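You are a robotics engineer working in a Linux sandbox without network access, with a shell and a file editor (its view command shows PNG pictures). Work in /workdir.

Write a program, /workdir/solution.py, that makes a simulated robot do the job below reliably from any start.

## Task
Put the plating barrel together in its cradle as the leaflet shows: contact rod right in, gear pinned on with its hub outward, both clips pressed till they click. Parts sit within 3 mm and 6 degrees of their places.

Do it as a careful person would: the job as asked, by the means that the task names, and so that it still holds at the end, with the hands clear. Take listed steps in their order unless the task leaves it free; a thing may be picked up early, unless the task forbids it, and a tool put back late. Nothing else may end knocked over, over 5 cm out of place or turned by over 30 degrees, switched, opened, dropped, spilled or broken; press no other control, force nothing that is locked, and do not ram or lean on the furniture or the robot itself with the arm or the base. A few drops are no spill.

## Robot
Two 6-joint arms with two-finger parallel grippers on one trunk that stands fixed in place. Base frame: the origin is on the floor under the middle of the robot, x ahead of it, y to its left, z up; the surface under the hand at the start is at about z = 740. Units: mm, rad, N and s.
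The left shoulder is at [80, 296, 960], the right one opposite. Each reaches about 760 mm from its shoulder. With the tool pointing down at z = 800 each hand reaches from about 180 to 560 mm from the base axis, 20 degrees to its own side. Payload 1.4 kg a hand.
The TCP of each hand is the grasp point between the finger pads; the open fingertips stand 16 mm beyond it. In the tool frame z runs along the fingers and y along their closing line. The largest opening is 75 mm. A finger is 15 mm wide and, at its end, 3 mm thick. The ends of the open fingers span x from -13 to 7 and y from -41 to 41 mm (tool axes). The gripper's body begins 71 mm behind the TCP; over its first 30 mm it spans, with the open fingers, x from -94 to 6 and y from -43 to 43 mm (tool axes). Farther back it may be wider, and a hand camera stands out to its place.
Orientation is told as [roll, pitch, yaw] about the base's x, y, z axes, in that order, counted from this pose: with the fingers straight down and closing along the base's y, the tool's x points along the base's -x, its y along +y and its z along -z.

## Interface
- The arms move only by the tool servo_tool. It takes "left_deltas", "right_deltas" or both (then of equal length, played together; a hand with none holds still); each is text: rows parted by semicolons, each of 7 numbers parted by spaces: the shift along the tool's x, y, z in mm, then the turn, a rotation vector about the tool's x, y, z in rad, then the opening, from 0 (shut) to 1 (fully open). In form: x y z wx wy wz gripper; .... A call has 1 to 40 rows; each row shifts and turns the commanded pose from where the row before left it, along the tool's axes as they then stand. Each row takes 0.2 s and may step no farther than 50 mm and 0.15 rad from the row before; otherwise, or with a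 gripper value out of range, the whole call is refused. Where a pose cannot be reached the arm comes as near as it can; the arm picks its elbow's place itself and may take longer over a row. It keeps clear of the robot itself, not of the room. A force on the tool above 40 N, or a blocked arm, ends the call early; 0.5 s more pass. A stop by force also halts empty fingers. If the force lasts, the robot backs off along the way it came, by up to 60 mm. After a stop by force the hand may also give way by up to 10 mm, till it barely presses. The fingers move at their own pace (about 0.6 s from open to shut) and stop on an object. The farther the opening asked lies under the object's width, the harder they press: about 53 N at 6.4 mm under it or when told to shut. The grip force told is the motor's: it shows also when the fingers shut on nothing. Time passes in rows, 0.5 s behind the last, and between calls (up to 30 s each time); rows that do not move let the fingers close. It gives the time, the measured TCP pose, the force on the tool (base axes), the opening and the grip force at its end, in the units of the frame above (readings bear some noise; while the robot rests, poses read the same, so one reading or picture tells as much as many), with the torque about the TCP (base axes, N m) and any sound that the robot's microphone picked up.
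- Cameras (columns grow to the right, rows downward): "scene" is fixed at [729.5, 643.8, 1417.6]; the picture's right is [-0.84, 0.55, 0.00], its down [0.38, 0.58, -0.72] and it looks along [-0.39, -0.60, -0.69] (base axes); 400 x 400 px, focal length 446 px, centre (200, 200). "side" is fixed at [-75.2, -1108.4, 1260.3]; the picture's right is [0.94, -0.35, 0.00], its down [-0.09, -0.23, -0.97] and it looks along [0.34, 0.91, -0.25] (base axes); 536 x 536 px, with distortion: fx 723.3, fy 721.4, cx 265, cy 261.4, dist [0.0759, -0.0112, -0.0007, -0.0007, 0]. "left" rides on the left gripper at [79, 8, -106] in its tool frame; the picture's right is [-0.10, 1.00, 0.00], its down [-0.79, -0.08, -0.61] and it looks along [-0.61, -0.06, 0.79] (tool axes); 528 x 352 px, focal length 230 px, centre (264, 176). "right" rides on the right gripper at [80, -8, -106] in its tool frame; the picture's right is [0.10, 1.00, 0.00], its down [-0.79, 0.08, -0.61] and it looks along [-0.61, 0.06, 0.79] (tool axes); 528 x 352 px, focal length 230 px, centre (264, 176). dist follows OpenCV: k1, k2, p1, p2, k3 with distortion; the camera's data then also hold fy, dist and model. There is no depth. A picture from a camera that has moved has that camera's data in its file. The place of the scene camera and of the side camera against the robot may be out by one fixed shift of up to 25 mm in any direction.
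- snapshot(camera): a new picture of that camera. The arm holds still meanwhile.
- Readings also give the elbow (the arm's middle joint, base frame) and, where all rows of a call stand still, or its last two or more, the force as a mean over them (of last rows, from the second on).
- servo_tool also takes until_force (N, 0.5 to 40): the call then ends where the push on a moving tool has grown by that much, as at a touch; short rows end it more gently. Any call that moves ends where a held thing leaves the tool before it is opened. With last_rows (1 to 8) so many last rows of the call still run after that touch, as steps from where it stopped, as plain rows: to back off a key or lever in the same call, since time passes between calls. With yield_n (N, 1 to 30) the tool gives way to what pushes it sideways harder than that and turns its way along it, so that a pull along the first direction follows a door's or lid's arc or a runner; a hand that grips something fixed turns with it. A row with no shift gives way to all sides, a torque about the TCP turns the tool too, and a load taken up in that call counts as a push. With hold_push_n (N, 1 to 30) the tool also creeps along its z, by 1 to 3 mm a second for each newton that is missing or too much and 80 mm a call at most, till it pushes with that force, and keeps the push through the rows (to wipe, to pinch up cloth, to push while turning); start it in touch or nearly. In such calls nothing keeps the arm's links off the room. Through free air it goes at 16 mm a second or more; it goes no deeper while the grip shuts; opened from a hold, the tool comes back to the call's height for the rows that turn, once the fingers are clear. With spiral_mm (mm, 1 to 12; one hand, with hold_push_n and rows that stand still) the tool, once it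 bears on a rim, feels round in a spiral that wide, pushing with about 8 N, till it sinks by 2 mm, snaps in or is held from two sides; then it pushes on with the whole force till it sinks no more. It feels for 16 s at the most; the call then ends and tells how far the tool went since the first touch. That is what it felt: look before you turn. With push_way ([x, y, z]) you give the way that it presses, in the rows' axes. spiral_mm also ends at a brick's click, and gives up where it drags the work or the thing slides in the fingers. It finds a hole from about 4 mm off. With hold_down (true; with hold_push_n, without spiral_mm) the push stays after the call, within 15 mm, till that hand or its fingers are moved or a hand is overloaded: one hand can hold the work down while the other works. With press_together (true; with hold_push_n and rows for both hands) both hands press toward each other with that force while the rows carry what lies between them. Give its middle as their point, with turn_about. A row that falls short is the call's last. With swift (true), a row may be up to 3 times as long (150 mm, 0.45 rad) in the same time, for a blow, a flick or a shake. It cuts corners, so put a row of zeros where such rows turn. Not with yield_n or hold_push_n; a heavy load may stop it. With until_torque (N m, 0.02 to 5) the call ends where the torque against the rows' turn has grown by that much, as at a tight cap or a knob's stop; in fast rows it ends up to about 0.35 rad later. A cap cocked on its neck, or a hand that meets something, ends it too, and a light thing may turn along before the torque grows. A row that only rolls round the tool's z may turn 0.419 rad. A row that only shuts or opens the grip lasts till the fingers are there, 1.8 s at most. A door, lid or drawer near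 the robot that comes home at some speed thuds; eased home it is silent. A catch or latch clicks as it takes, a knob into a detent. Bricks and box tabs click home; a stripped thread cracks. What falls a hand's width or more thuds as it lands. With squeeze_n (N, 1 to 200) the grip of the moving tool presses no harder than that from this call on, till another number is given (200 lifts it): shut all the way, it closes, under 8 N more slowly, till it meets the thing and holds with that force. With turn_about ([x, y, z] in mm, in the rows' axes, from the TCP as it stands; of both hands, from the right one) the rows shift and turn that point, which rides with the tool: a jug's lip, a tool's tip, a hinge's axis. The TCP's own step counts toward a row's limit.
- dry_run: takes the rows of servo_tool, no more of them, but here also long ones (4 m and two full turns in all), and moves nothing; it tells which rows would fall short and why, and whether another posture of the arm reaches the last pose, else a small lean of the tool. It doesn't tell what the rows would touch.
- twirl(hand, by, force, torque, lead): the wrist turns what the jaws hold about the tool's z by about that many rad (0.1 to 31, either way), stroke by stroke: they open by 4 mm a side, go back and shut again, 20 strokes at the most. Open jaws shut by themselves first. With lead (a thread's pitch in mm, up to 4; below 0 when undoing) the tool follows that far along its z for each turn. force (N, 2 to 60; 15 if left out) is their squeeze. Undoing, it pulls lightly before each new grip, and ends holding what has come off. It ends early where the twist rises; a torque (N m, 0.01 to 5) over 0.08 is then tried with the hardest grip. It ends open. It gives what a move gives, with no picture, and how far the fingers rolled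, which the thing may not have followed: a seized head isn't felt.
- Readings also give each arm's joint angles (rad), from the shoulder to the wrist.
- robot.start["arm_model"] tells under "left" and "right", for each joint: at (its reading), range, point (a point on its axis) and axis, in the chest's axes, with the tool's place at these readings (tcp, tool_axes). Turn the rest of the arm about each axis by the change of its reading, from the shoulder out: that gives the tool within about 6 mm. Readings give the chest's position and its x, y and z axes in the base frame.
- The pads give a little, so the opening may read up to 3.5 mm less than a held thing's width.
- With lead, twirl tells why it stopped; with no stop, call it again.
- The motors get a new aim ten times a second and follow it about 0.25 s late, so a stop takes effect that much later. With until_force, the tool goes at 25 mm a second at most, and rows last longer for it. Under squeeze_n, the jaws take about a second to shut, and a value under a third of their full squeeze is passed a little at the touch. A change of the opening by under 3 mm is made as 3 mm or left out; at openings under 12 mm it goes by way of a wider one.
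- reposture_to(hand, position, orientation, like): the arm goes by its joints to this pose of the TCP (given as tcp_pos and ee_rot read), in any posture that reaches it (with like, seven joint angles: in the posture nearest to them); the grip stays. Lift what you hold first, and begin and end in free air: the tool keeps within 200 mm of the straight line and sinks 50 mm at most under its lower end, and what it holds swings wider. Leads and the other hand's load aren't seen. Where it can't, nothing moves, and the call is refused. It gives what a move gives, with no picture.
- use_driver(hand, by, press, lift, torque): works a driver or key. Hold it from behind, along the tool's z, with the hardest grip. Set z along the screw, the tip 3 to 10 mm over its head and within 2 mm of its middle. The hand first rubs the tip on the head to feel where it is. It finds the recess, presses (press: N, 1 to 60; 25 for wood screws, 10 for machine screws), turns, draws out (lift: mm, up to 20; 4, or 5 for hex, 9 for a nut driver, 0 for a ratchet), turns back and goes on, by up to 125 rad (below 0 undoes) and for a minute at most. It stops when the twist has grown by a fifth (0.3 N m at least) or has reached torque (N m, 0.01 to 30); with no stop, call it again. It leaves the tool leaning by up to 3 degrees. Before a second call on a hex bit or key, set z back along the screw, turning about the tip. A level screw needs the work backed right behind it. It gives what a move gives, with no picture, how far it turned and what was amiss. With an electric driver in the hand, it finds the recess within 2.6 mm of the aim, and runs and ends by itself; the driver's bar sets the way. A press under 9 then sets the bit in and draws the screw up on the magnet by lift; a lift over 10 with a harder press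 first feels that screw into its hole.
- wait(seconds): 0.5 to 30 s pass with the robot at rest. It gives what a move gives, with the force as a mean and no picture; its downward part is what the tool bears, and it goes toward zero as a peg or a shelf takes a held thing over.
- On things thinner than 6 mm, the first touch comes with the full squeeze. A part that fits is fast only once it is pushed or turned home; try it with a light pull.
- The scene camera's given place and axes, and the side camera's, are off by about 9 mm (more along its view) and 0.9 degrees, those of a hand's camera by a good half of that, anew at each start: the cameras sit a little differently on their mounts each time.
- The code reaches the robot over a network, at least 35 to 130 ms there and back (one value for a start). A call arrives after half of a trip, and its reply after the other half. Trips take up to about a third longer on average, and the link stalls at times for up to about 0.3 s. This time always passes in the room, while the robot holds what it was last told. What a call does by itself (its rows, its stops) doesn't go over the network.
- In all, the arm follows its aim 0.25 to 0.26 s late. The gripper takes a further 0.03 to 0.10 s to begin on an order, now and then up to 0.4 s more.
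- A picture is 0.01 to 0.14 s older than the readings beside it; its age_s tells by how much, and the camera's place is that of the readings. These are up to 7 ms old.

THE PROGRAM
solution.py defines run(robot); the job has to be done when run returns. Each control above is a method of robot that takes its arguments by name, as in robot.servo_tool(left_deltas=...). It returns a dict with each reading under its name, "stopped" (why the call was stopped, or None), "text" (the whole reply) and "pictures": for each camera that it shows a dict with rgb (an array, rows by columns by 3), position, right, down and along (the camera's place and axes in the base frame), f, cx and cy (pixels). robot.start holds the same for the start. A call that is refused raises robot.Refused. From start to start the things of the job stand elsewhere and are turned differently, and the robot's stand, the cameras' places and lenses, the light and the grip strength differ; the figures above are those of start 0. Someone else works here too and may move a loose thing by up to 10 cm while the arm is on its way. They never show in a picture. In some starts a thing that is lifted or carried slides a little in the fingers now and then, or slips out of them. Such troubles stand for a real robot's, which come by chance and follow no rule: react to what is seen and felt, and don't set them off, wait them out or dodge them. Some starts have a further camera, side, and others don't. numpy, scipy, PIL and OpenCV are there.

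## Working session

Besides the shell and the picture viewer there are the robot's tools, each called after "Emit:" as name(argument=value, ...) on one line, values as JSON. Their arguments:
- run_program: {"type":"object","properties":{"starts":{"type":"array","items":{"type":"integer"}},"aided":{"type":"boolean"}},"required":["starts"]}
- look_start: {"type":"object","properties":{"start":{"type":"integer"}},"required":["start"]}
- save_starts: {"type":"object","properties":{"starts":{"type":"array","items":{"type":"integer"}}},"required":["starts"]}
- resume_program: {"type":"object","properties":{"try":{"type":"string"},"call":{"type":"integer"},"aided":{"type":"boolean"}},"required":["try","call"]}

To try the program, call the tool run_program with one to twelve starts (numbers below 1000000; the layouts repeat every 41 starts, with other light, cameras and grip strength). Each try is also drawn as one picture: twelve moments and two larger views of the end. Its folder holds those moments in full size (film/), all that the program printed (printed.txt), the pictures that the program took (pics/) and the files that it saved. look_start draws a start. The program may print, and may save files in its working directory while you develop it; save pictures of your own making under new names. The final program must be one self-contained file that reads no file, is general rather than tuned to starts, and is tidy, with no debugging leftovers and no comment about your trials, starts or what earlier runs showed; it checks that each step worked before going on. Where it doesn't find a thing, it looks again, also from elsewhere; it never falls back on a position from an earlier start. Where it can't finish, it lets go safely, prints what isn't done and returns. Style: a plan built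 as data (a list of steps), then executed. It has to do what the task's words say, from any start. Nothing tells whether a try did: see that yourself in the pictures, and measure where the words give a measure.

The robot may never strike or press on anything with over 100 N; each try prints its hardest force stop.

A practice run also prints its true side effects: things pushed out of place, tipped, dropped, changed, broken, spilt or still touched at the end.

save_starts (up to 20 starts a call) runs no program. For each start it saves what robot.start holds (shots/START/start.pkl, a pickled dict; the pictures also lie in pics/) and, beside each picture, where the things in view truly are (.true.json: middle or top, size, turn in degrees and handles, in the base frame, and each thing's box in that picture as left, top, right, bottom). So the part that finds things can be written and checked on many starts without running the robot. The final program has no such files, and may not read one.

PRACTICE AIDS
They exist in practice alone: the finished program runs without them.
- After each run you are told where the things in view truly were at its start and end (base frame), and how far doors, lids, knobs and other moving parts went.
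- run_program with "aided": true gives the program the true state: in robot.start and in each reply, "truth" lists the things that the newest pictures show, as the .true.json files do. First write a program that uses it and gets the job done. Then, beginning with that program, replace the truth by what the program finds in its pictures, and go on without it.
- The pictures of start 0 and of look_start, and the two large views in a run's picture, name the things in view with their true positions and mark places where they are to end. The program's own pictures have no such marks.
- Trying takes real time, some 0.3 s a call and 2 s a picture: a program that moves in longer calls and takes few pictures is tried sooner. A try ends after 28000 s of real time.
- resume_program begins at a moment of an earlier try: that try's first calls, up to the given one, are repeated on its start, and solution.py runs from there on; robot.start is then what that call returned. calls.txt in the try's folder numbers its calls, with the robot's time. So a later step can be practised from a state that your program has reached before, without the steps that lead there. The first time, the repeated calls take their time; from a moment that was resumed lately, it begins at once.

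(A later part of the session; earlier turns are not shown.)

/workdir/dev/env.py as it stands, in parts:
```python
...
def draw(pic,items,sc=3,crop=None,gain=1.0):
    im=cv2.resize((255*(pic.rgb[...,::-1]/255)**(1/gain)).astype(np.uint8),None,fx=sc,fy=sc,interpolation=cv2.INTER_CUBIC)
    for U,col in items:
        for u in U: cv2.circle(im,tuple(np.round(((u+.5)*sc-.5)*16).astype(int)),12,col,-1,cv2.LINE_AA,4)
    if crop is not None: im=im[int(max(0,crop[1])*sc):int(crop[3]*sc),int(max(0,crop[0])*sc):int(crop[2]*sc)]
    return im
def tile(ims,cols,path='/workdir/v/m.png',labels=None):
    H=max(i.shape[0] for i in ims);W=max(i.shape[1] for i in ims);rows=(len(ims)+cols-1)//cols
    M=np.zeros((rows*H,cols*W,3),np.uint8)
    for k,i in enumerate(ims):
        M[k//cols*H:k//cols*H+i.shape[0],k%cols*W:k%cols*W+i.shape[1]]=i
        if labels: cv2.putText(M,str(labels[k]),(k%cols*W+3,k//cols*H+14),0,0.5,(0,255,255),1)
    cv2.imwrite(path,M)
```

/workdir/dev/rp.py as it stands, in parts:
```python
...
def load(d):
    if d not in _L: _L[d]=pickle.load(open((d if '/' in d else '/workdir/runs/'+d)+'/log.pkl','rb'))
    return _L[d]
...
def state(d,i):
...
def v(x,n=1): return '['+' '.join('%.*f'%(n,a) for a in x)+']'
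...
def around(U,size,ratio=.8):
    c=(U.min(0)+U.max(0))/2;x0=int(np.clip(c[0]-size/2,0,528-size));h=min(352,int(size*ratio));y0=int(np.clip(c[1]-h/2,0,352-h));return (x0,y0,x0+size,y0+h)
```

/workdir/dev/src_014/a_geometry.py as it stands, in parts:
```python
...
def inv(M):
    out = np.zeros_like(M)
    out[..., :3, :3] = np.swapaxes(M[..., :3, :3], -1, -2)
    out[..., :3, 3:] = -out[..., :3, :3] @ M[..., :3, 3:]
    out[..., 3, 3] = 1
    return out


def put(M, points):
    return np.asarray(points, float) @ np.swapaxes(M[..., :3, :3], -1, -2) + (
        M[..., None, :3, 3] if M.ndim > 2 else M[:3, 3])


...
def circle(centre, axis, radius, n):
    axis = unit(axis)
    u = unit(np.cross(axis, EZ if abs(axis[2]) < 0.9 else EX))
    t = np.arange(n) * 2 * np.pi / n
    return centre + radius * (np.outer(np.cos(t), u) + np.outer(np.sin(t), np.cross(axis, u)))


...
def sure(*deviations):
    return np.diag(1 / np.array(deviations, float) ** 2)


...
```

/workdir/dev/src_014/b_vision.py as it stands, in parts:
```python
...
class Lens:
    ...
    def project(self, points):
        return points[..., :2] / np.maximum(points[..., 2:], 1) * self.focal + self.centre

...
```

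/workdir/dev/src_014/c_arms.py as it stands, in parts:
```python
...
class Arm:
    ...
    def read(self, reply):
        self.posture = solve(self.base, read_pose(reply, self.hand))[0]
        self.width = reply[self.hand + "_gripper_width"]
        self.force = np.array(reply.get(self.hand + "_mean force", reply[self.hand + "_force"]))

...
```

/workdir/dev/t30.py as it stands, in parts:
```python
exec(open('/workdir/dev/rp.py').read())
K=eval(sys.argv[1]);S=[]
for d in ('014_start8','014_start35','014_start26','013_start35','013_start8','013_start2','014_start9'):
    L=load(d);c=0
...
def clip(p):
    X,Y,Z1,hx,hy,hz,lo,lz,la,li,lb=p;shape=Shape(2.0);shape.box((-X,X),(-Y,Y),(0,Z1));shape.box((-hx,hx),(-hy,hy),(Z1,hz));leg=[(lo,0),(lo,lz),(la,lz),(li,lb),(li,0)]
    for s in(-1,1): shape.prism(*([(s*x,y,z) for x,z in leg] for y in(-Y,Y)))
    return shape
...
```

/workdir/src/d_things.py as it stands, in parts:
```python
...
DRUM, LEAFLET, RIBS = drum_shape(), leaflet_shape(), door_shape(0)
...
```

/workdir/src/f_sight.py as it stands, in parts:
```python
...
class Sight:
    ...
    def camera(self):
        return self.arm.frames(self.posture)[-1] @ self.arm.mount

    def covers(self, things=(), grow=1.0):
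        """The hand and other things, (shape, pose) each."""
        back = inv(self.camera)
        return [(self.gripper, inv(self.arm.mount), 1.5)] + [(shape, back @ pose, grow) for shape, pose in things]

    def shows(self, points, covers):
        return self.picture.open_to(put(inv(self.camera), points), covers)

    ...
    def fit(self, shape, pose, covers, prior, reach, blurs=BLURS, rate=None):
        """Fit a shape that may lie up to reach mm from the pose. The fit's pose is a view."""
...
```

View /workdir/v/m.png

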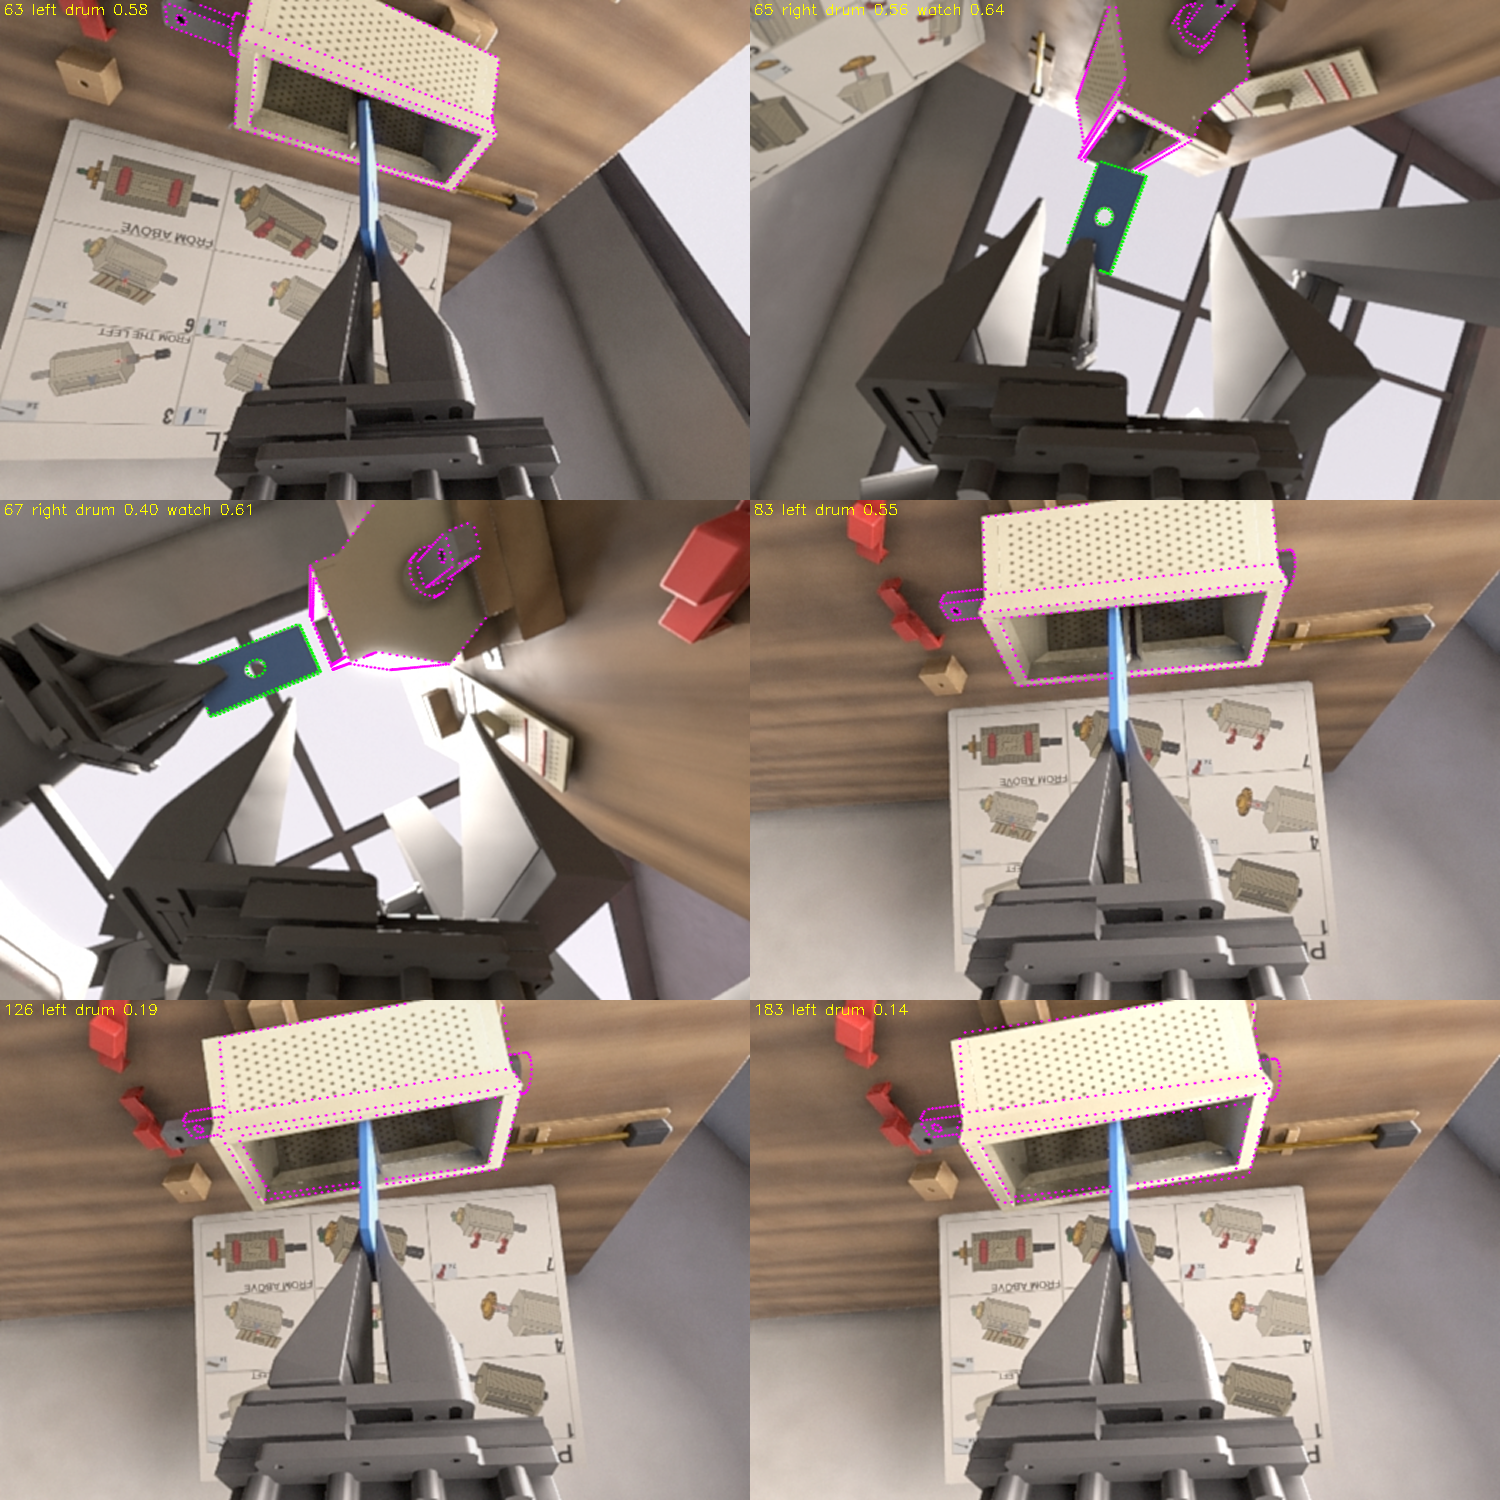

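```bash
cd /workdir && export OMP_NUM_THREADS=1 && cat dev/rp.py dev/env.py && python - <<'E'
import pickle,numpy as np
L=pickle.load(open('/workdir/runs/015_start22/log.pkl','rb'))
for i,(n,kw,r) in enumerate(L['log']):
    if 72<i<128:
        print(i,n[:5],r.get('left_tcp_pos'),r.get('left_force'),r.get('left_torque'),r.get('heard') or '')
E
for s in 14 2 9 1 3 5; do echo == $s; sed -n '/STEP 0/,/STEP 1/p' runs/015_start$s/trace.txt | cut -c1-260 | head -32; done
```

```text
# replay: rebuilds the assembler's state at a logged picture
exec(open('/workdir/dev/env.py').read())
_L={}
def load(d):
    if d not in _L: _L[d]=pickle.load(open((d if '/' in d else '/workdir/runs/'+d)+'/log.pkl','rb'))
    return _L[d]
class Dummy:
    def __init__(s,start): s.start=start
def state(d,i):
    L=load(d);snaps={n['pic']:n for n in L['notes'] if n.get('tag')=='snap'};i=max(k for k in snaps if k<=i);n=snaps[i]
    A=Assembler(Dummy(L['start']));A.drum=n['drum'];A.fixtures.pop('unknown')
    for h in HANDS:
        m=[x for k,x in snaps.items() if x['hand']==h];m=([x for x in m if x['pic']>=i] or m[-1:])[0] if h!=n['hand'] else n
        a=A.arms[h];a.errors,a.mount,a.cast=m['errors'],m['mount'],m['cast'];a.read([r for _,_,r in L['log'][:i+1] if 'left_ee_rot' in r][-1]);a.told=a.posture;a.opening=a.width
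    for t,(k,p,tr,st) in zip(A.things,n['things']): t.pose,t.trust,t.state=p,tr,st
    sh={'drum':DRUM,'jig':JIG,'leaflet':LEAFLET,'baffle holder':BAFFLE.holder,'contact rod holder':ROD.holder}
    for k,v in n['fixtures'].items():
        if k in sh: A.fixtures[k]=(sh[k],v)
    a=A.arms[n['hand']]
    if n['held'] is not None: a.held=n['held'];a.thing=[t for t in A.things if t.state=='held'][0]
    for st,t in zip(PLAN,A.things):
        if t.state=='placed': A.done[st]=t
    return A,Sight(a,L['log'][i][2]['pictures'][n['hand']])
def v(x,n=1): return '['+' '.join('%.*f'%(n,a) for a in x)+']'
def dd(A,B): x=untwist(inv(A)@B);return v(x[:3])+v(x[3:]/DEG)
def outl(g,shape,pose,covers=()): return g.picture.outline(shape,inv(g.camera)@pose,covers)[1]
def around(U,size,ratio=.8):
    c=(U.min(0)+U.max(0))/2;x0=int(np.clip(c[0]-size/2,0,528-size));h=min(352,int(size*ratio));y0=int(np.clip(c[1]-h/2,0,352-h));return (x0,y0,x0+size,y0+h)
import glob,pickle,sys,time,os
for f in sorted(glob.glob('/workdir/src/*.py')): exec(compile(open(f).read(),f,'exec'))
np.set_printoptions(suppress=True,precision=2,linewidth=200)
def draw(pic,items,sc=3,crop=None,gain=1.0):
    im=cv2.resize((255*(pic.rgb[...,::-1]/255)**(1/gain)).astype(np.uint8),None,fx=sc,fy=sc,interpolation=cv2.INTER_CUBIC)
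    for U,col in items:
        for u in U: cv2.circle(im,tuple(np.round(((u+.5)*sc-.5)*16).astype(int)),12,col,-1,cv2.LINE_AA,4)
    if crop is not None: im=im[int(max(0,crop[1])*sc):int(crop[3]*sc),int(max(0,crop[0])*sc):int(crop[2]*sc)]
    return im
def tile(ims,cols,path='/workdir/v/m.png',labels=None):
    H=max(i.shape[0] for i in ims);W=max(i.shape[1] for i in ims);rows=(len(ims)+cols-1)//cols
    M=np.zeros((rows*H,cols*W,3),np.uint8)
    for k,i in enumerate(ims):
        M[k//cols*H:k//cols*H+i.shape[0],k%cols*W:k%cols*W+i.shape[1]]=i
        if labels: cv2.putText(M,str(labels[k]),(k%cols*W+3,k//cols*H+14),0,0.5,(0,255,255),1)
    cv2.imwrite(path,M)
73 servo [448.0, 150.9, 938.1] [-3.3, 0.8, -0.2] [0.01, 0.07, 0.0] 
74 servo [448.6, 150.7, 937.5] [-0.2, 0.6, 2.0] [-0.03, 0.05, -0.04] 
75 servo [447.9, 150.0, 934.4] [0.6, -0.4, 0.8] [-0.02, 0.05, -0.05] 
76 servo [448.0, 151.0, 931.3] [0.7, -0.3, 2.1] [-0.04, 0.06, -0.03] 
77 servo [448.6, 151.4, 928.9] [1.6, -0.1, 1.4] [-0.01, 0.07, -0.04] 
78 servo [448.9, 152.1, 926.7] [2.8, -1.1, 5.9] [0.05, 0.06, 0.0] 
79 servo [448.7, 151.2, 926.6] [0.7, -2.4, 3.9] [0.06, -0.01, 0.14] 
80 servo [448.6, 150.5, 926.6] [-2.6, 0.7, -0.5] [0.04, -0.03, 0.04] 
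81 servo [448.4, 148.2, 926.0] [2.8, -3.6, 4.2] [0.01, -0.05, 0.88] 
82 servo [448.4, 147.0, 926.6] [2.9, -1.3, 3.7] [-0.01, 0.02, 0.1] 
83 snaps None None None 
84 servo [448.0, 147.2, 923.9] [4.4, -2.5, 0.7] [-0.08, 0.04, 0.1] 
85 servo [447.9, 148.4, 922.6] [5.0, -3.8, 1.0] [-0.1, 0.03, 0.07] 
86 servo [448.2, 149.4, 923.3] [4.4, -4.3, 0.0] [-0.12, 0.02, 0.07] 
87 servo [447.9, 149.4, 923.8] [4.6, -3.9, -0.8] [-0.22, -0.02, 0.01] 
88 servo [447.7, 149.4, 923.5] [4.3, -5.2, 0.9] [-0.17, -0.03, 0.04] 
89 servo [447.5, 148.7, 922.8] [0.4, -2.3, -0.3] [-0.25, -0.03, 0.0] 
90 servo [447.5, 148.4, 920.8] [-2.0, -1.9, 1.2] [-0.2, 0.02, -0.02] 
91 servo [447.5, 148.4, 919.8] [1.4, -1.0, 5.4] [-0.21, 0.13, -0.03] 
92 servo [447.9, 150.2, 926.4] [-2.4, -1.7, -3.1] [-0.22, -0.05, 0.03] 
93 servo [447.7, 150.1, 926.6] [1.7, -2.9, -2.0] [-0.2, -0.03, 0.0] 
94 servo [447.5, 149.9, 925.9] [5.0, -4.3, 1.7] [-0.16, -0.03, 0.05] 
95 servo [447.5, 149.9, 924.4] [0.3, -3.3, 1.6] [-0.15, 0.0, 0.05] 
96 servo [447.4, 149.3, 922.3] [1.0, -2.5, 2.3] [-0.14, 0.03, 0.05] 
97 servo [447.4, 149.3, 920.2] [1.4, -3.4, 4.6] [-0.17, 0.06, 0.07] 
98 servo [447.5, 149.0, 919.6] [-2.1, -1.0, 4.3] [-0.21, 0.06, 0.08] 
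99 servo [446.6, 153.4, 928.5] [-0.5, -0.4, 0.3] [-0.08, -0.04, 0.03] 
100 servo [446.8, 151.5, 928.6] [-3.4, 1.7, -1.6] [-0.05, -0.08, 0.0] 
101 servo [446.1, 151.9, 927.3] [0.3, 0.0, 1.2] [0.0, -0.02, 0.01] 
102 servo [446.3, 150.7, 923.8] [1.2, 0.5, 1.7] [0.03, 0.03, 0.02] 
103 servo [446.5, 150.9, 922.1] [0.7, -1.0, 1.3] [0.06, -0.01, 0.02] 
104 servo [446.7, 149.9, 920.3] [0.2, 0.7, 2.4] [0.09, 0.0, -0.04] 
105 servo [446.6, 149.8, 917.6] [0.9, 1.0, 1.0] [0.09, 0.08, 0.02] 
106 servo [446.5, 149.4, 914.8] [1.2, -0.1, 1.2] [0.09, 0.04, 0.02] 
107 servo [446.3, 149.1, 912.7] [-0.2, 0.9, 1.7] [0.06, 0.0, -0.01] 
108 servo [446.4, 149.2, 904.4] [0.8, -0.5, 1.8] [0.08, 0.01, -0.02] 
109 servo [446.4, 149.1, 896.8] [0.2, 0.3, 1.2] [0.06, -0.02, 0.0] 
110 servo [446.3, 148.9, 888.4] [0.2, 0.6, 1.9] [0.05, 0.03, -0.02] 
111 servo [446.3, 149.2, 880.5] [-0.1, 0.8, 1.7] [0.07, 0.05, -0.02] 
112 servo [446.2, 149.3, 872.8] [-0.2, 0.9, 1.7] [0.02, 0.05, 0.0] 
113 servo [446.0, 148.7, 865.0] [0.2, 1.2, 1.4] [0.04, 0.01, 0.0] 
114 servo [446.3, 148.9, 855.6] [-0.2, 0.6, 2.0] [0.03, 0.01, 0.0] 
115 servo [446.0, 148.8, 851.5] [-2.5, 2.0, 8.8] [0.0, -0.07, 0.03] 
116 servo [447.6, 150.0, 858.2] [-2.7, 1.8, -1.6] [-0.03, -0.05, 0.06] 
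117 servo [448.0, 150.7, 859.8] [-5.2, 2.0, -1.1] [0.01, -0.04, 0.0] 
118 servo [447.3, 150.7, 852.9] [0.2, -0.5, 3.6] [0.02, -0.04, 0.05] 
119 servo [448.4, 151.0, 852.0] [-2.8, 0.3, 9.7] [0.01, -0.06, 0.0] 
120 servo [447.1, 149.6, 857.1] [2.7, -1.1, -1.8] [-0.02, -0.02, 0.03] 
121 servo [446.5, 150.5, 857.8] [5.8, -2.1, -0.7] [0.0, 0.01, 0.0] 
122 servo [446.4, 150.6, 852.9] [1.9, -0.5, 0.8] [0.02, 0.04, 0.02] 
123 servo [446.2, 151.6, 851.6] [1.7, -2.0, 10.7] [0.17, -0.12, 0.05] 
124 servo [446.5, 150.8, 924.4] [0.3, 0.3, -1.6] [0.02, -0.03, 0.04] 
125 servo [447.1, 151.8, 925.9] [0.6, -0.6, -1.7] [-0.03, -0.05, 0.03] 
126 snaps None None None 
127 servo [446.7, 150.9, 927.0] [-4.9, 1.6, -2.0] [-0.01, -0.06, -0.04] 
== 14
 41  129s STEP 0 baffle into its slot
 43  135s locate baffle 0.67 [-121 130 -23] [-0.9  0.8  0.4]
 43  135s choose right direct merit 2.2 width 4 lean 24 spot cpu 23
 46  151s  pregrasp q 0.48 [-0.5 0.0 0.0][0.2 0.1 -0.7] [-0.5  0.8  0.4]
 53  160s  lower 1.0 miss [-0.1 -0.8 -1.0] F [-0 -1 3]
 54  161s  grip 0 -> 3.0
 58  170s   move 102:101.9[-0.8 -0.7]F1 x2 aside [0.0 0.0 0.0] trim [1.7 1.8 1.8]
 59  170s  drum 0.85/176  mouth [0.6 1.3 0.7] [0.2 -0.2 0.1]
 61  175s  drum 0.67/188  mouth [-1.6 -2.5 -0.3] [-0.1 -0.2 -0.3]
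 63  183s  drum 0.48/223  mouth [-0.3 -0.8 -0.2] [-0.2 -0.1 -0.2]
 64  189s  watch 0.78/100[-0.3 0.9 0.3] 0.73/99[-0.9 0.3 0.4] tip [-0.3 0.1 -0.2] turn [0.1 0.5 0.0]
 67  192s   move 94:94.2[0.4 0.4]F-1 x3 aside [0.0 0.0 0.0] trim [2.0 2.1 2.6]
 72  197s  advance True 91:92.3[0.2 0.1]F1 89:90.3[0.7 0.3]F1 86:87.3[-0.5 0.7]F1 84:84.6[-0.9 -0.1]F1 81:81.9[-0.5 0.0]F0
 74  201s   move 82:83.3[0.5 1.6]F1 x2 aside [0.0 0.0 0.0] trim [0.7 -1.0 -0.2]
 76  204s   move 82:80.7[0.1 -0.7]F1 x2 aside [0.0 0.0 0.0] trim [0.6 -1.4 -0.7]
 77  204s  drum 0.67/260  mouth [0.9 0.3 0.6] [0.1 -0.3 -0.2]
 78  206s   move 80:80.6[0.3 -0.0]F-0 x1 aside [0.0 0.0 0.0] trim [0.6 -1.4 -0.7]
 93  221s  advance True 78:79.0[-0.5 -1.0]F2 75:77.6[-0.3 -0.6]F1 72:75.7[-0.3 -0.8]F2 70:72.2[-0.1 -0.8]F2 68:70.5[-0.3 -0.4]F1 65:67.5[-0.5 -0.6]F2 57:59.5[-0.2 -0.6]F2 49:50.5[-0.5 -0.7]F2 .. 17:19.0[-0.6 -1.0]F1 9:11.1[0.5 -1.9]F1 2:5.5[-0.2 -1.3]F1 -1:2.5
 95  223s  push True -4:-0.8[-0.0 -1.1]F2 -8:-1.8[-0.3 -1.2]F11
 96  223s  drum 0.56/300  mouth [0.2 -0.8 -1.2] [0.1 -0.0 -0.3]
 96  223s  in line True [0.4 0.0 43.9]
 98  226s  grip 23 -> 23.0
101  234s  drum 0.68/149  mouth [1.5 0.1 0.5] [0.0 -0.1 -0.3]
101  234s inspect True q 0.63 [0.1 -0.5 0.5] [-0.2 -1.2 -1.2] [([0.0, 0.0, 4.0], -20.0, 90)]
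101  234s STEP 1 contact rod right in
== 2
 55  183s STEP 0 baffle into its slot
 57  192s locate baffle 0.48 [-122 131 -22] [0.7 4.  0.5]
 57  192s choose right direct merit 2.2 width 4 lean 23 spot cpu 34
 60  210s  pregrasp q 0.45 [-5.8 -0.1 0.2][0.8 0.1 -1.8] [6.5 4.1 0.6]
 67  218s  lower 1.4 miss [1.1 -0.1 -1.4] F [-1 -2 1]
 68  219s  grip 0 -> 3.1
 72  228s   move 102:101.3[-0.9 -1.9]F-3 x2 aside [0.0 0.0 0.0] trim [1.4 2.0 1.6]
 73  228s  drum 0.68/188  mouth [0.8 1.5 0.6] [0.1 -0.1 -0.1]
 75  234s  drum 0.63/221  mouth [-1.4 -2.5 -0.5] [-0.1 -0.0 -0.2]
 77  236s  drum 0.53/229  mouth [0.4 0.5 -0.9] [-0.0 0.0 0.2]
 78  242s  watch 0.75/87[-0.6 0.7 0.3] 0.77/95[-0.6 0.7 0.2] tip [-0.5 -2.0 0.2] turn [0.6 -0.4 0.5]
 81  245s   move 94:94.5[-0.2 0.0]F2 x3 aside [0.0 0.0 0.0] trim [1.6 1.8 -1.4]
 86  251s  advance True 91:89.9[-1.1 -0.7]F2 89:89.5[0.2 0.2]F1 86:86.7[0.6 0.6]F1 84:82.9[-0.5 -0.5]F2 81:81.1[-0.5 -0.5]F5
 88  254s   move 82:79.2[0.3 1.0]F-1 x2 aside [0.0 0.0 0.0] trim [0.4 -0.1 -0.7]
 89  257s   move 82:82.1[0.6 -0.1]F-2 x1 aside [0.0 0.0 0.0] trim [0.4 -0.1 -0.7]
 90  257s  drum 0.54/260  mouth [-0.2 1.2 -0.0] [-0.2 -0.1 -0.2]
 94  261s   move 80:78.8[0.7 -1.5]F2 x4 aside [0.0 0.0 0.0] trim [0.1 1.9 -1.8]
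108  276s  advance True 78:77.2[0.1 -1.5]F1 75:75.2[0.2 -1.2]F3 72:72.9[0.5 -1.2]F3 70:69.3[0.3 -1.1]F1 62:61.2[0.1 -1.2]F2 54:54.8[-0.4 -1.0]F2 46:46.4[-0.5 -1.0]F3 38:38.7[-0.6 -1.4]F2 .. 14:15.5[-0.4 -1.3]F3 6:7.5[-0.6 -1.3]F3 3:4.1[-0.4 -1.1]F4 0:1.6[-0.5 
109  277s  push True -3:-1.0[-0.7 -1.1]F7
110  277s  drum 0.54/303  mouth [-1.9 2.3 -0.6] [0.2 0.2 -0.4]
110  277s  in line True [1.0 -1.6 43.5]
112  280s  grip 23 -> 23.0
116  294s  drum 0.62/157  mouth [-1.7 -1.1 -1.4] [0.1 -0.2 -0.5]
116  294s inspect True q 0.38 [0.0 -0.1 -0.6] [-0.3 0.1 -1.2] [([-1.0, 1.0, 4.0], 96.0, 90)]
116  294s STEP 1 contact rod right in
== 9
 44  150s STEP 0 baffle into its slot
 47  162s locate baffle 0.68 [-122 129 -23] [0.2 1.  0.2]
 47  162s choose right direct merit 1.7 width 4 lean 42 spot cpu 26
 50  177s  pregrasp q 0.51 [0.3 1.5 0.3][0.2 0.0 1.4] [0.6 2.5 0.5]
 57  185s  lower 1.4 miss [-0.5 0.1 -1.4] F [-1 -3 2]
 58  187s  grip 0 -> 3.0
 62  196s   move 102:99.7[-1.9 -1.2]F-2 x2 aside [0.0 0.0 0.0] trim [0.9 1.6 1.9]
 63  196s  drum 0.68/166  mouth [0.6 1.7 0.4] [0.3 -0.0 0.2]
 65  201s  drum 0.72/172  mouth [-1.5 -2.5 -0.7] [-0.0 -0.0 -0.3]
 67  210s  drum 0.51/267  mouth [-0.9 -2.1 -0.1] [0.0 -0.2 -0.2]
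 68  216s  watch 0.77/108[-0.4 0.9 0.3] 0.79/85[-0.9 0.4 0.3] tip [1.3 1.3 0.8] turn [0.1 0.2 0.1]
 71  219s   move 94:93.8[-0.2 -0.3]F-0 x3 aside [0.0 0.0 0.0] trim [1.2 2.0 3.6]
 77  225s  advance True 91:91.0[-1.1 -0.5]F2 89:90.0[-0.1 -0.0]F0 86:87.0[0.0 0.3]F-0 84:85.0[0.3 0.7]F1 81:82.9[0.7 0.2]F0 79:80.8[0.3 0.3]F0
 79  229s   move 82:87.1[5.6 2.2]F3 x2 aside [0.0 0.0 0.0] trim [-0.3 -0.8 -1.7]
 81  232s   move 82:86.8[7.7 3.2]F7 x2 aside [0.0 0.0 0.0] trim [-2.6 -3.6 -5.3]
 82  232s  drum 0.48/200  mouth [3.7 -1.6 -0.5] [-0.1 1.6 -0.3]
 86  237s   move 80:87.0[4.3 3.6]F4 x4 aside [0.0 0.0 0.0] trim [-9.0 -9.0 -9.0]
 87  238s  advance False 78:86.8[5.9 3.6]F8
 89  240s   move 93:87.6[-5.4 -5.5]F0 x2 aside [0.0 2.4 0.0] trim [-2.8 -4.2 -9.0]
103  254s  advance True 90:87.1[-5.2 -5.8]F3 88:86.7[-3.6 -3.3]F10 85:80.1[-0.7 -2.1]F1 83:74.1[-1.1 -0.9]F2 80:71.9[-1.6 0.0]F1 78:70.1[-1.6 -0.1]F2 75:67.7[-1.5 -0.2]F2 67:55.7[-1.7 -0.9]F1 .. 43:36.7[-0.8 -0.8]F1 35:31.3[-1.0 -1.1]F3 27:22.9[-1.2 -0.5]F1 24
104  254s  drum 0.40/314  mouth [2.4 -0.1 -0.2] [0.0 0.9 -0.2]
104  254s  in line True [1.4 0.9 62.8]
106  257s  grip 23 -> 23.0
110  272s  drum 0.67/214  mouth [-1.3 -2.3 -0.6] [-0.2 0.0 -0.5]
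110  272s inspect True q 0.28 [0.1 0.1 0.4] [-0.8 0.4 0.3] [([0.0, 1.0, 4.0], -160.0, 90)]
110  272s STEP 1 contact rod right in
== 1
 38  125s STEP 0 baffle into its slot
 41  138s locate baffle 0.79 [-121 129 -22] [-6.7 -6.5  0.5]
 41  138s choose left direct merit 2.2 width 4 lean 24 spot cpu 27
 43  145s  pregrasp q 0.49 [2.5 0.9 0.0][0.2 0.1 0.8] [-4.2 -5.5  0.6]
 49  151s  lower -0.3 miss [-1.2 -0.1 0.3] F [-1 -0 2]
 50  152s  grip 0 -> 3.0
 54  160s   move 102:100.8[-1.0 -0.6]F0 x2 aside [0.0 0.0 0.0] trim [1.5 0.3 1.8]
 55  160s  drum 0.65/183  mouth [0.3 -0.8 0.8] [0.0 -0.2 -0.1]
 57  168s  drum 0.55/206  mouth [-1.7 1.1 -0.3] [-0.1 -0.2 0.3]
 59  174s  drum 0.47/217  mouth [1.5 -1.8 -0.3] [0.1 -0.3 -0.2]
 60  180s  watch 0.65/94[0.2 -0.9 0.3] 0.52/105[-0.3 -0.9 0.2] tip [-0.7 -0.2 -0.2] turn [0.1 -0.1 -1.2]
 65  185s   move 94:92.8[-1.1 0.1]F1 x5 aside [0.0 0.0 0.0] trim [1.1 1.9 0.5]
 69  189s  advance True 91:90.7[-1.3 0.4]F1 89:90.1[0.7 0.2]F1 86:85.5[-0.7 0.6]F2 84:81.7[-1.3 1.6]F1
 71  192s   move 82:80.2[0.6 0.2]F-2 x2 aside [0.0 0.0 0.0] trim [1.1 0.6 1.8]
 73  195s   move 82:81.0[0.5 0.2]F0 x2 aside [0.0 0.0 0.0] trim [0.9 -0.3 2.7]
 74  195s  drum 0.51/256  mouth [-0.9 -2.3 1.2] [-0.3 -0.2 -2.1]
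 78  200s   move 80:80.7[1.9 0.3]F-5 x4 aside [0.0 0.0 0.0] trim [-1.7 -5.1 1.7]
 80  202s  advance False 78:80.2[1.6 0.6]F1 75:79.6[1.9 -0.1]F5
 82  204s   move 86:82.5[1.4 -1.6]F-3 x2 aside [0.0 2.4 0.0] trim [-3.2 -5.7 1.8]
 86  208s  advance False 83:82.2[1.5 -1.4]F1 81:81.7[1.4 -1.4]F-1 78:81.2[1.5 -1.3]F3 76:80.5[1.6 -1.5]F4
 88  210s   move 86:83.2[1.0 1.5]F-10 x2 aside [0.0 -2.4 0.0] trim [-5.9 -7.1 1.8]
 96  218s  advance False 83:84.3[1.2 -6.3]F2 81:83.2[1.3 -5.3]F1 78:81.5[1.5 -3.5]F0 76:80.6[1.1 -3.5]F1 73:77.1[0.9 -1.2]F1 71:74.4[1.0 -0.9]F1 68:74.4[0.6 -1.2]F-0 66:72.6[0.7 -0.8]F2
 98  220s   move 79:84.1[-1.2 0.5]F-2 x2 aside [2.4 0.0 0.0] trim [-8.3 4.7 1.8]
 99  221s  advance False 76:83.3[-1.6 0.7]F1
101  223s   move 79:82.0[1.2 0.4]F1 x2 aside [-2.4 0.0 0.0] trim [-9.0 4.4 1.8]
106  228s  advance False 76:79.8[-0.4 1.9]F0 74:78.8[0.1 1.7]F1 71:74.4[0.2 1.7]F1 69:73.0[0.2 1.2]F2 66:72.2[0.4 1.4]F6
108  230s   move 82:84.7[-4.7 1.9]F9 x2 aside [0.0 0.0 0.0] trim [-4.7 0.1 -0.7]
109  230s  drum 0.55/255  mouth [0.2 1.5 -1.2] [-0.1 -0.0 -0.0]
113  235s   move 80:83.1[0.1 -0.7]F18 x4 aside [0.0 0.0 0.0] trim [1.0 1.2 -9.0]
114  236s  advance False 78:81.8[4.5 -1.1]F18
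116  238s   move 88:84.2[6.0 -2.5]F8 x2 aside [0.0 2.4 0.0] trim [-2.8 2.8 -9.0]
119  241s  advance False 85:83.6[5.9 -2.0]F10 83:83.3[5.6 -2.8]F11 80:82.8[5.6 -2.2]F11
== 3
 38  101s STEP 0 baffle into its slot
 40  108s locate baffle 0.76 [-120 130 -22] [-1.3 -1.   0.9]
 40  108s choose left direct merit 2.3 width 4 lean 12 spot cpu 23
 42  116s  pregrasp q 0.51 [0.2 -0.7 -0.1][-0.2 0.1 -0.2] [-1.5 -0.3  0.8]
 49  123s  lower -0.2 miss [-0.0 0.1 0.2] F [-0 -0 1]
 50  124s  grip 0 -> 3.1
 54  132s   move 102:100.9[-0.5 1.3]F0 x2 aside [0.0 0.0 0.0] trim [0.3 -2.0 1.4]
 55  132s  drum 0.71/237  mouth [-0.3 -1.2 0.8] [-0.3 -0.1 -0.2]
 57  138s  drum 0.56/137  mouth [-0.8 2.2 0.6] [0.2 0.1 0.2]
 59  143s  drum 0.56/135  mouth [0.7 -0.7 0.2] [0.2 0.3 0.2]
 60  150s  watch 0.63/98[-0.5 -0.7 0.4] 0.40/90[0.1 -0.9 0.3] tip [-0.2 1.7 -0.6] turn [-0.2 0.4 3.2]
 65  155s   move 94:94.6[0.4 0.2]F0 x5 aside [0.0 0.0 0.0] trim [-0.3 -3.1 2.6]
 71  162s  advance True 91:93.2[0.4 -0.0]F1 89:89.3[-0.6 0.5]F1 86:87.0[-1.3 -0.1]F1 84:86.1[0.4 -0.4]F-1 81:85.0[0.6 -0.4]F1 79:82.1[0.3 0.4]F2
 73  165s   move 82:80.9[0.6 -2.7]F-1 x2 aside [0.0 0.0 0.0] trim [-0.6 0.1 0.8]
 75  168s   move 82:81.4[0.8 -0.5]F0 x2 aside [0.0 0.0 0.0] trim [-0.9 1.7 0.1]
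 76  168s  drum 0.66/287  mouth [0.8 1.8 0.2] [0.0 -0.2 0.2]
 79  172s   move 80:80.5[-0.4 -0.1]F4 x3 aside [0.0 0.0 0.0] trim [-0.6 1.8 -1.6]
 80  173s  advance False 78:80.1[-0.5 -0.2]F9
 82  175s   move 86:83.5[-0.1 1.0]F-1 x2 aside [0.0 2.4 0.0] trim [-0.4 1.1 -1.6]
 86  179s  advance False 84:83.1[-0.4 0.9]F2 81:80.9[-0.8 1.3]F1 79:80.4[-1.7 -0.1]F6 76:79.8[-1.3 0.4]F9
 87  180s   move 86:84.8[-0.0 0.6]F-2 x1 aside [0.0 -2.4 0.0] trim [1.3 -0.2 -1.6]
 91  184s  advance False 83:83.6[-0.1 0.7]F0 81:81.3[-0.2 0.4]F2 78:80.1[-0.2 0.1]F8 76:79.4[0.0 0.5]F12
 93  187s   move 85:84.6[-0.9 0.8]F-2 x2 aside [2.4 0.0 0.0] trim [2.1 -1.3 -1.6]
 99  193s  advance False 83:83.4[-1.6 1.3]F1 80:81.1[-1.6 1.1]F2 78:78.2[-1.3 1.0]F2 75:76.7[-1.6 0.5]F9 73:74.2[-1.3 0.7]F8 70:73.5[-1.6 0.8]F11
101  195s   move 80:75.2[2.2 -0.9]F0 x2 aside [-2.4 0.0 0.0] trim [4.2 -3.1 -1.6]
114  208s  advance True 77:74.5[2.2 -1.0]F-0 75:72.0[2.0 -0.5]F2 72:69.2[2.2 -0.6]F1 64:61.3[1.3 -0.8]F1 56:54.2[1.6 -0.8]F1 48:48.5[1.6 -0.4]F2 40:40.4[1.5 -0.9]F2 32:33.1[1.5 -0.5]F2 24:25.1[1.6 -0.4]F3 16:16.9[1.7 -0.2]F3 8:7.8[2.0 -0.0]F4 4:4.8[1.6 -0.2]F3
116  210s  push True -2:0.2[1.4 -0.9]F4 -5:-2.2[1.3 -0.5]F11
117  210s  drum 0.54/272  mouth [-1.2 -0.2 -1.4] [0.1 -0.3 -1.0]
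117  210s  in line True [-0.0 1.8 43.3]
119  212s  grip 23 -> 23.2
122  217s  drum 0.60/245  mouth [0.4 0.5 0.2] [-0.1 -0.1 -0.8]
122  217s inspect True q 0.43 [-1.2 -0.5 -0.3] [-0.4 -0.1 -2.1] [([0.0, 0.0, 4.0], 82.0, 90)]
== 5
 39  112s STEP 0 baffle into its slot
 42  127s locate baffle 0.77 [-121 129 -23] [-1.9 -1.7  0.4]
 42  127s choose left direct merit 2.2 width 4 lean 12 spot cpu 23
 44  134s  pregrasp q 0.54 [-0.8 -0.0 -0.1][1.1 0.1 -1.0] [-1.1 -1.7  0.3]
 51  142s  lower -0.1 miss [0.5 -0.6 0.1] F [-0 -1 3]
 52  143s  grip 0 -> 2.9
 56  151s   move 102:102.3[-1.0 0.9]F-1 x2 aside [0.0 0.0 0.0] trim [1.3 -1.8 -0.8]
 57  151s  drum 0.65/232  mouth [-1.1 -1.4 -0.6] [-0.2 -0.2 -0.2]
 59  157s  drum 0.56/237  mouth [-1.2 0.9 -0.9] [0.0 0.2 0.2]
 61  163s  drum 0.62/203  mouth [0.3 -1.2 -0.5] [0.1 0.2 0.0]
 62  171s  watch 0.70/95[-0.6 -0.7 0.4] 0.54/85[0.1 -1.0 0.3] tip [-0.2 1.1 -0.7] turn [0.2 -0.2 0.8]
 67  176s   move 94:93.5[-0.9 0.4]F1 x5 aside [0.0 0.0 0.0] trim [0.6 -1.7 1.2]
 73  182s  advance True 91:90.8[-1.8 1.1]F1 89:90.8[0.3 -0.5]F-1 86:89.5[1.1 -1.0]F1 84:87.3[-0.7 -1.5]F2 81:85.0[0.5 -0.4]F1 79:81.9[-1.0 0.2]F7
 75  185s   move 82:82.8[0.6 -1.0]F0 x2 aside [0.0 0.0 0.0] trim [-0.3 1.0 -0.8]
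 77  188s   move 82:82.8[0.4 -0.5]F3 x2 aside [0.0 0.0 0.0] trim [-0.6 1.4 -1.4]
 78  188s  drum 0.64/287  mouth [0.5 1.0 0.2] [-0.2 -0.3 1.0]
 82  193s   move 80:80.6[-0.5 -1.1]F4 x4 aside [0.0 0.0 0.0] trim [0.6 3.3 -3.5]
 83  194s  advance False 78:80.0[-0.5 -0.8]F12
 85  196s   move 86:83.9[-0.4 1.7]F-2 x2 aside [0.0 2.4 0.0] trim [0.5 1.7 -3.5]
 88  199s  advance False 84:82.7[-0.6 1.8]F-1 81:80.9[-1.2 1.3]F1 79:80.5[-1.2 2.0]F13
 90  201s   move 86:84.5[0.0 1.1]F-1 x2 aside [0.0 -2.4 0.0] trim [1.6 -0.6 -3.5]
105  215s  advance True 84:83.0[-0.4 1.0]F1 81:79.7[-0.2 0.8]F2 79:76.8[-0.5 1.9]F1 76:75.2[-0.9 1.4]F1 74:73.5[-1.3 0.8]F2 71:70.3[-0.6 0.8]F2 69:67.8[-0.4 0.8]F2 61:60.4[-0.7 1.0]F1 .. 29:28.6[-0.6 0.6]F2 21:20.1[-0.1 1.3]F2 13:11.9[-0.5 0.8]F3 5:3.5[-0.7 0.
107  217s  push True 1:0.8[-0.1 1.1]F2 -2:-1.4[-0.7 0.8]F10
108  217s  drum 0.53/268  mouth [0.8 -1.0 -1.1] [-0.0 -0.2 0.1]
108  217s  in line True [-0.7 -0.1 43.9]
110  220s  grip 23 -> 23.0
113  227s  drum 0.66/146  mouth [1.4 0.3 -0.4] [-0.2 0.1 0.2]
113  227s inspect True q 0.50 [-0.4 0.1 0.5] [-0.1 -0.5 0.2] [([1.0, 0.0, 4.0], 106.0, 90)]
113  227s STEP 1 contact rod right in
```

```bash
cd /workdir && export OMP_NUM_THREADS=1 && ls runs | tr '\n' ' ' && cat > dev/t31.py <<'E'
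exec(open('/workdir/dev/rp.py').read())
out=[]
for d in ['014_start8','014_start35','014_start26','013_start8','013_start34','013_start20']:
    try: L=load(d)
    except Exception as e: continue
    for n in L['notes']:
        if n.get('tag')=='snap' and n['drum'] is not None and n['things'][0][3]!='placed':
            A,g=state(d,n['pic']);eye=put(inv(A.drum),g.camera[:3,3]);p=put(A.drum,np.array([[20,0,40],[-20,0,40],[0,0,40]]))
            if g.shows(p,g.covers()).all() and eye[2]>100: out.append((np.linalg.norm(eye-[0,0,40]),d,n['pic'],eye,n['held'] is not None))
out.sort(key=lambda x:x[0])
for o in out[:30]: print(o[1],o[2],v(o[3],0),o[4])
E
python dev/t31.py
```

```text
003_start10 004_start3 005_start3 006_start3 007_start0 007_start22 008_start0 008_start22 009_start34 009_start35 009_start8 009_start9 010_start35 010_start8 010_start9 011_start8 011_start9 012_start2 012_start35 012_start8 013_start2 013_start35 013_start8 014_start14 014_start2 014_start26 014_start35 014_start8 014_start9 015_start1 015_start14 015_start2 015_start22 015_start3 015_start5 015_start9 014_start26 76 [-119 23 184] True
014_start26 110 [-124 4 185] True
014_start35 90 [-123 10 191] True
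014_start8 92 [-130 -0 186] True
014_start8 70 [-135 2 185] True
014_start8 146 [-133 1 189] True
014_start8 27 [-104 37 207] False
014_start35 25 [-120 -4 201] False
013_start8 106 [-125 49 191] True
014_start26 55 [-103 67 202] True
014_start8 10 [7 133 197] False
013_start8 67 [-115 66 199] True
014_start35 69 [-101 65 215] True
014_start26 29 [-72 -40 237] False
014_start8 53 [-117 65 207] True
014_start35 27 [68 -73 231] False
013_start8 58 [-117 63 218] True
014_start8 36 [-158 -0 198] False
014_start26 10 [-188 -69 149] False
014_start35 19 [-163 35 195] False
013_start8 118 [-106 83 226] True
014_start26 6 [-82 145 198] False
014_start26 19 [-181 -47 178] False
013_start8 23 [-50 -97 254] False
014_start8 23 [-49 -96 255] False
013_start8 111 [-217 8 144] False
014_start35 12 [30 208 168] False
014_start35 40 [92 148 218] False
014_start35 29 [32 -219 155] False
014_start8 19 [-74 -128 242] False
```

```bash
cd /workdir && export OMP_NUM_THREADS=1 && cat > dev/t32.py <<'E'
exec(open('/workdir/dev/rp.py').read())
ims=[];lab=[]
for d,i in [('014_start8',27),('014_start35',25),('014_start8',10),('014_start26',29),('014_start35',27),('014_start26',10),('014_start35',19),('014_start26',6),('014_start26',19)]:
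    A,g=state(d,i);f=g.fit(DRUM,A.drum,g.covers(),sure(3,3,3,.02,.02,.02),5);D=g.camera@f.pose
    U=g.picture.project(put(f.pose,np.array([[0,0,25.]])));c=around(U,80,.9)
    pts=[(x,y,z) for x in(-21,21) for y in (-8,8) for z in (52,43,37)]
    ims.append(draw(g.picture,[(g.picture.project(put(f.pose,pts)),(255,0,255))],6.2,c,1.8));lab.append('%s %d %s'%(d,i,v(inv(f.pose)[:3,3],0)))
tile(ims,3,labels=lab)
E
python dev/t32.py
```

```text
(no output)
```

View /workdir/v/m.png

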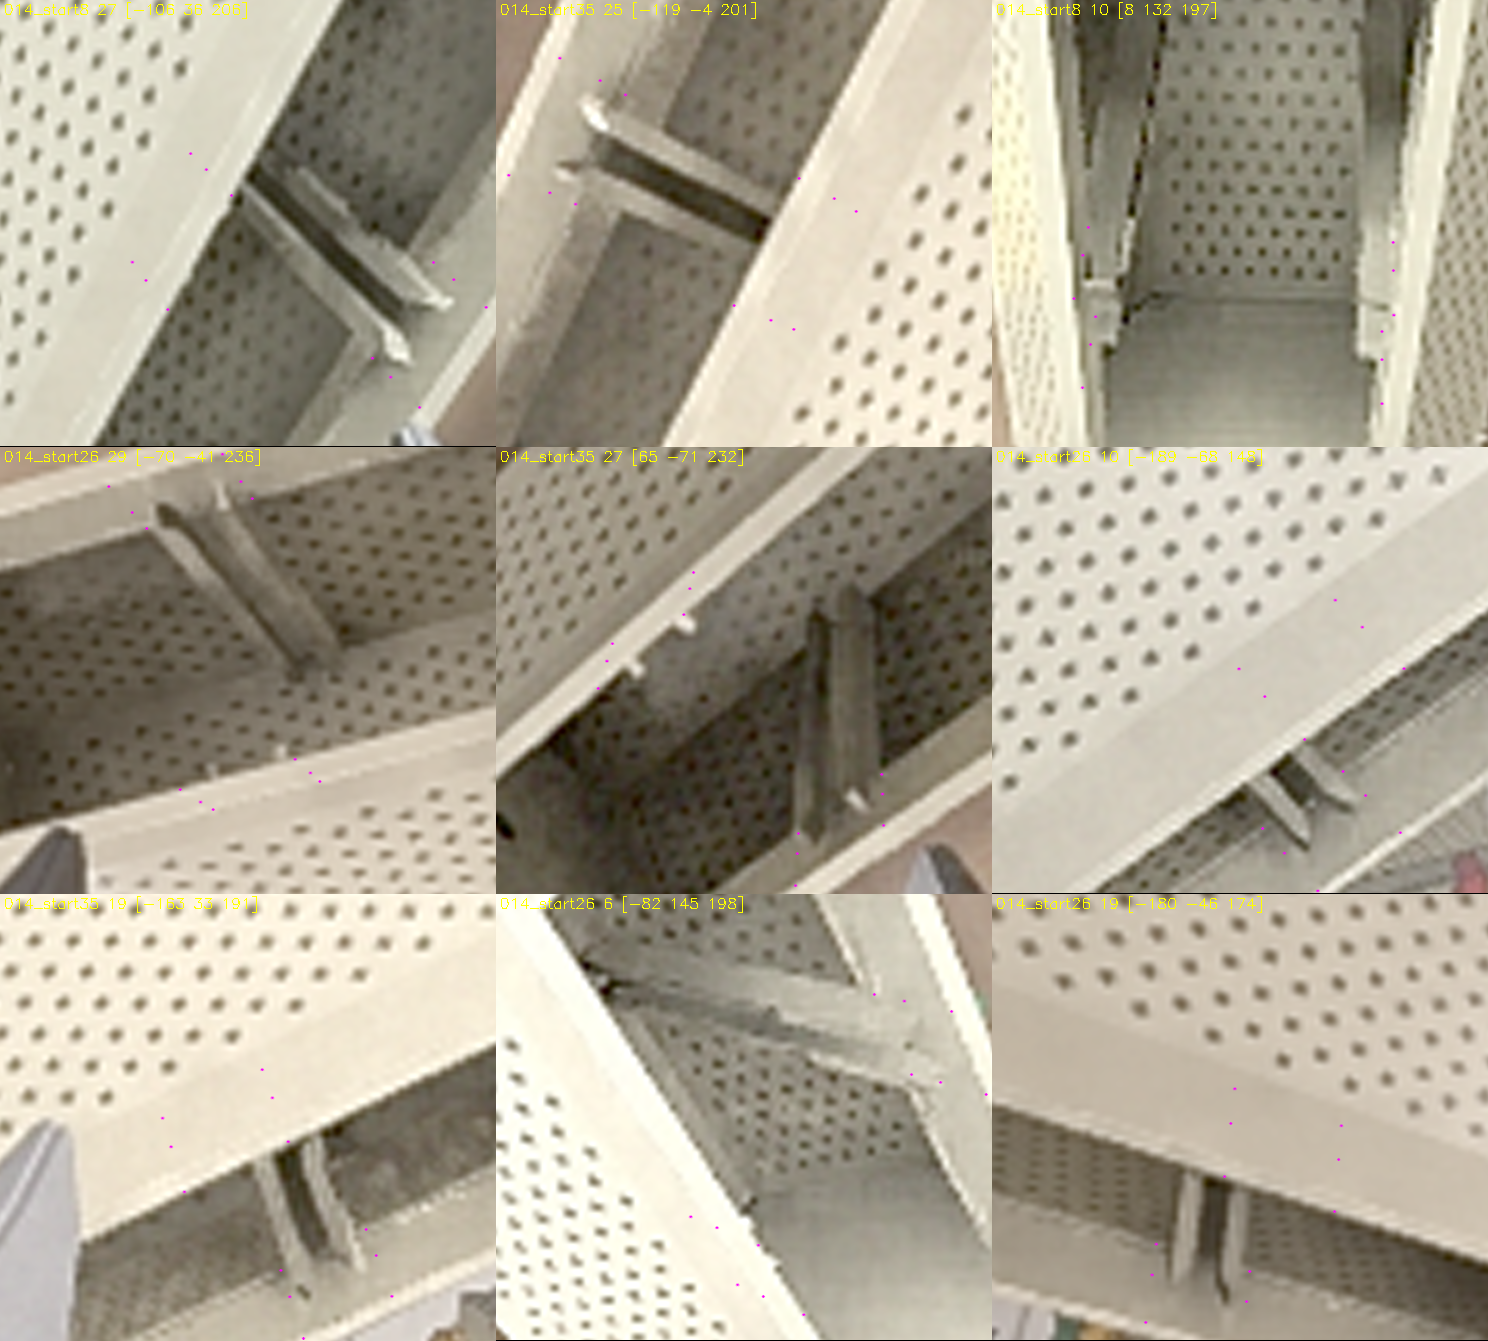

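```bash
cd /workdir && export OMP_NUM_THREADS=1 && cat > dev/t33.py <<'E'
exec(open('/workdir/dev/rp.py').read())
ims=[];lab=[]
for d,i,plane in [('014_start8',27,19),('014_start35',25,19),('014_start26',10,19),('014_start35',19,19),('014_start26',19,19),('014_start26',6,19)]:
    A,g=state(d,i);f=g.fit(DRUM,A.drum,g.covers(),sure(3,3,3,.02,.02,.02),5)
    y,z=np.meshgrid(np.arange(-12,12,.05),np.arange(54,24,-.05));P=np.stack([0*y+plane,y,z],-1).reshape(-1,3)
    U=g.picture.project(put(f.pose,P)).reshape(*y.shape,2).astype(np.float32)
    im=cv2.remap(g.picture.rgb,U,None,cv2.INTER_CUBIC)[...,::-1];im=np.clip((im-np.percentile(im,1))/(np.percentile(im,99.5)-np.percentile(im,1)),0,1)**.8*255;im=np.ascontiguousarray(im.astype(np.uint8))
    for yy in range(-10,11,2):
        for zz in range(26,54,2): cv2.circle(im,(int((yy+12)*20),int((54-zz)*20)),3 if yy%10==0 and zz%10==0 else 1,(255,0,255),-1)
    ims.append(im);lab.append('%s %d %s'%(d,i,v(inv(f.pose)[:3,3],0)))
# end-on view: plane y=+5
for d,i in [('014_start8',10),('014_start35',12),('014_start35',29)]:
    A,g=state(d,i);f=g.fit(DRUM,A.drum,g.covers(),sure(3,3,3,.02,.02,.02),5);s=np.sign(inv(f.pose)[1,3])
    x,z=np.meshgrid(np.arange(-26,26,.108),np.arange(60,-4,-.108));P=np.stack([x,0*x+5*s,z],-1).reshape(-1,3)
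    U=g.picture.project(put(f.pose,P)).reshape(*x.shape,2).astype(np.float32)
    im=cv2.remap(g.picture.rgb,U,None,cv2.INTER_CUBIC)[...,::-1];im=np.clip((im-np.percentile(im,1))/(np.percentile(im,99.5)-np.percentile(im,1)),0,1)**.8*255;im=np.ascontiguousarray(im.astype(np.uint8))
    for xx in (-25,-21,-19,-17,-15,15,17,19,21,25):
        for zz in range(0,60,5): cv2.circle(im,(int((xx+26)/.108),int((60-zz)/.108)),2 if zz%10==0 else 1,(255,0,255),-1)
    ims.append(im);lab.append('%s %d %s'%(d,i,v(inv(f.pose)[:3,3],0)))
tile(ims,3,labels=lab)
E
python dev/t33.py
```

```text
(no output)
```

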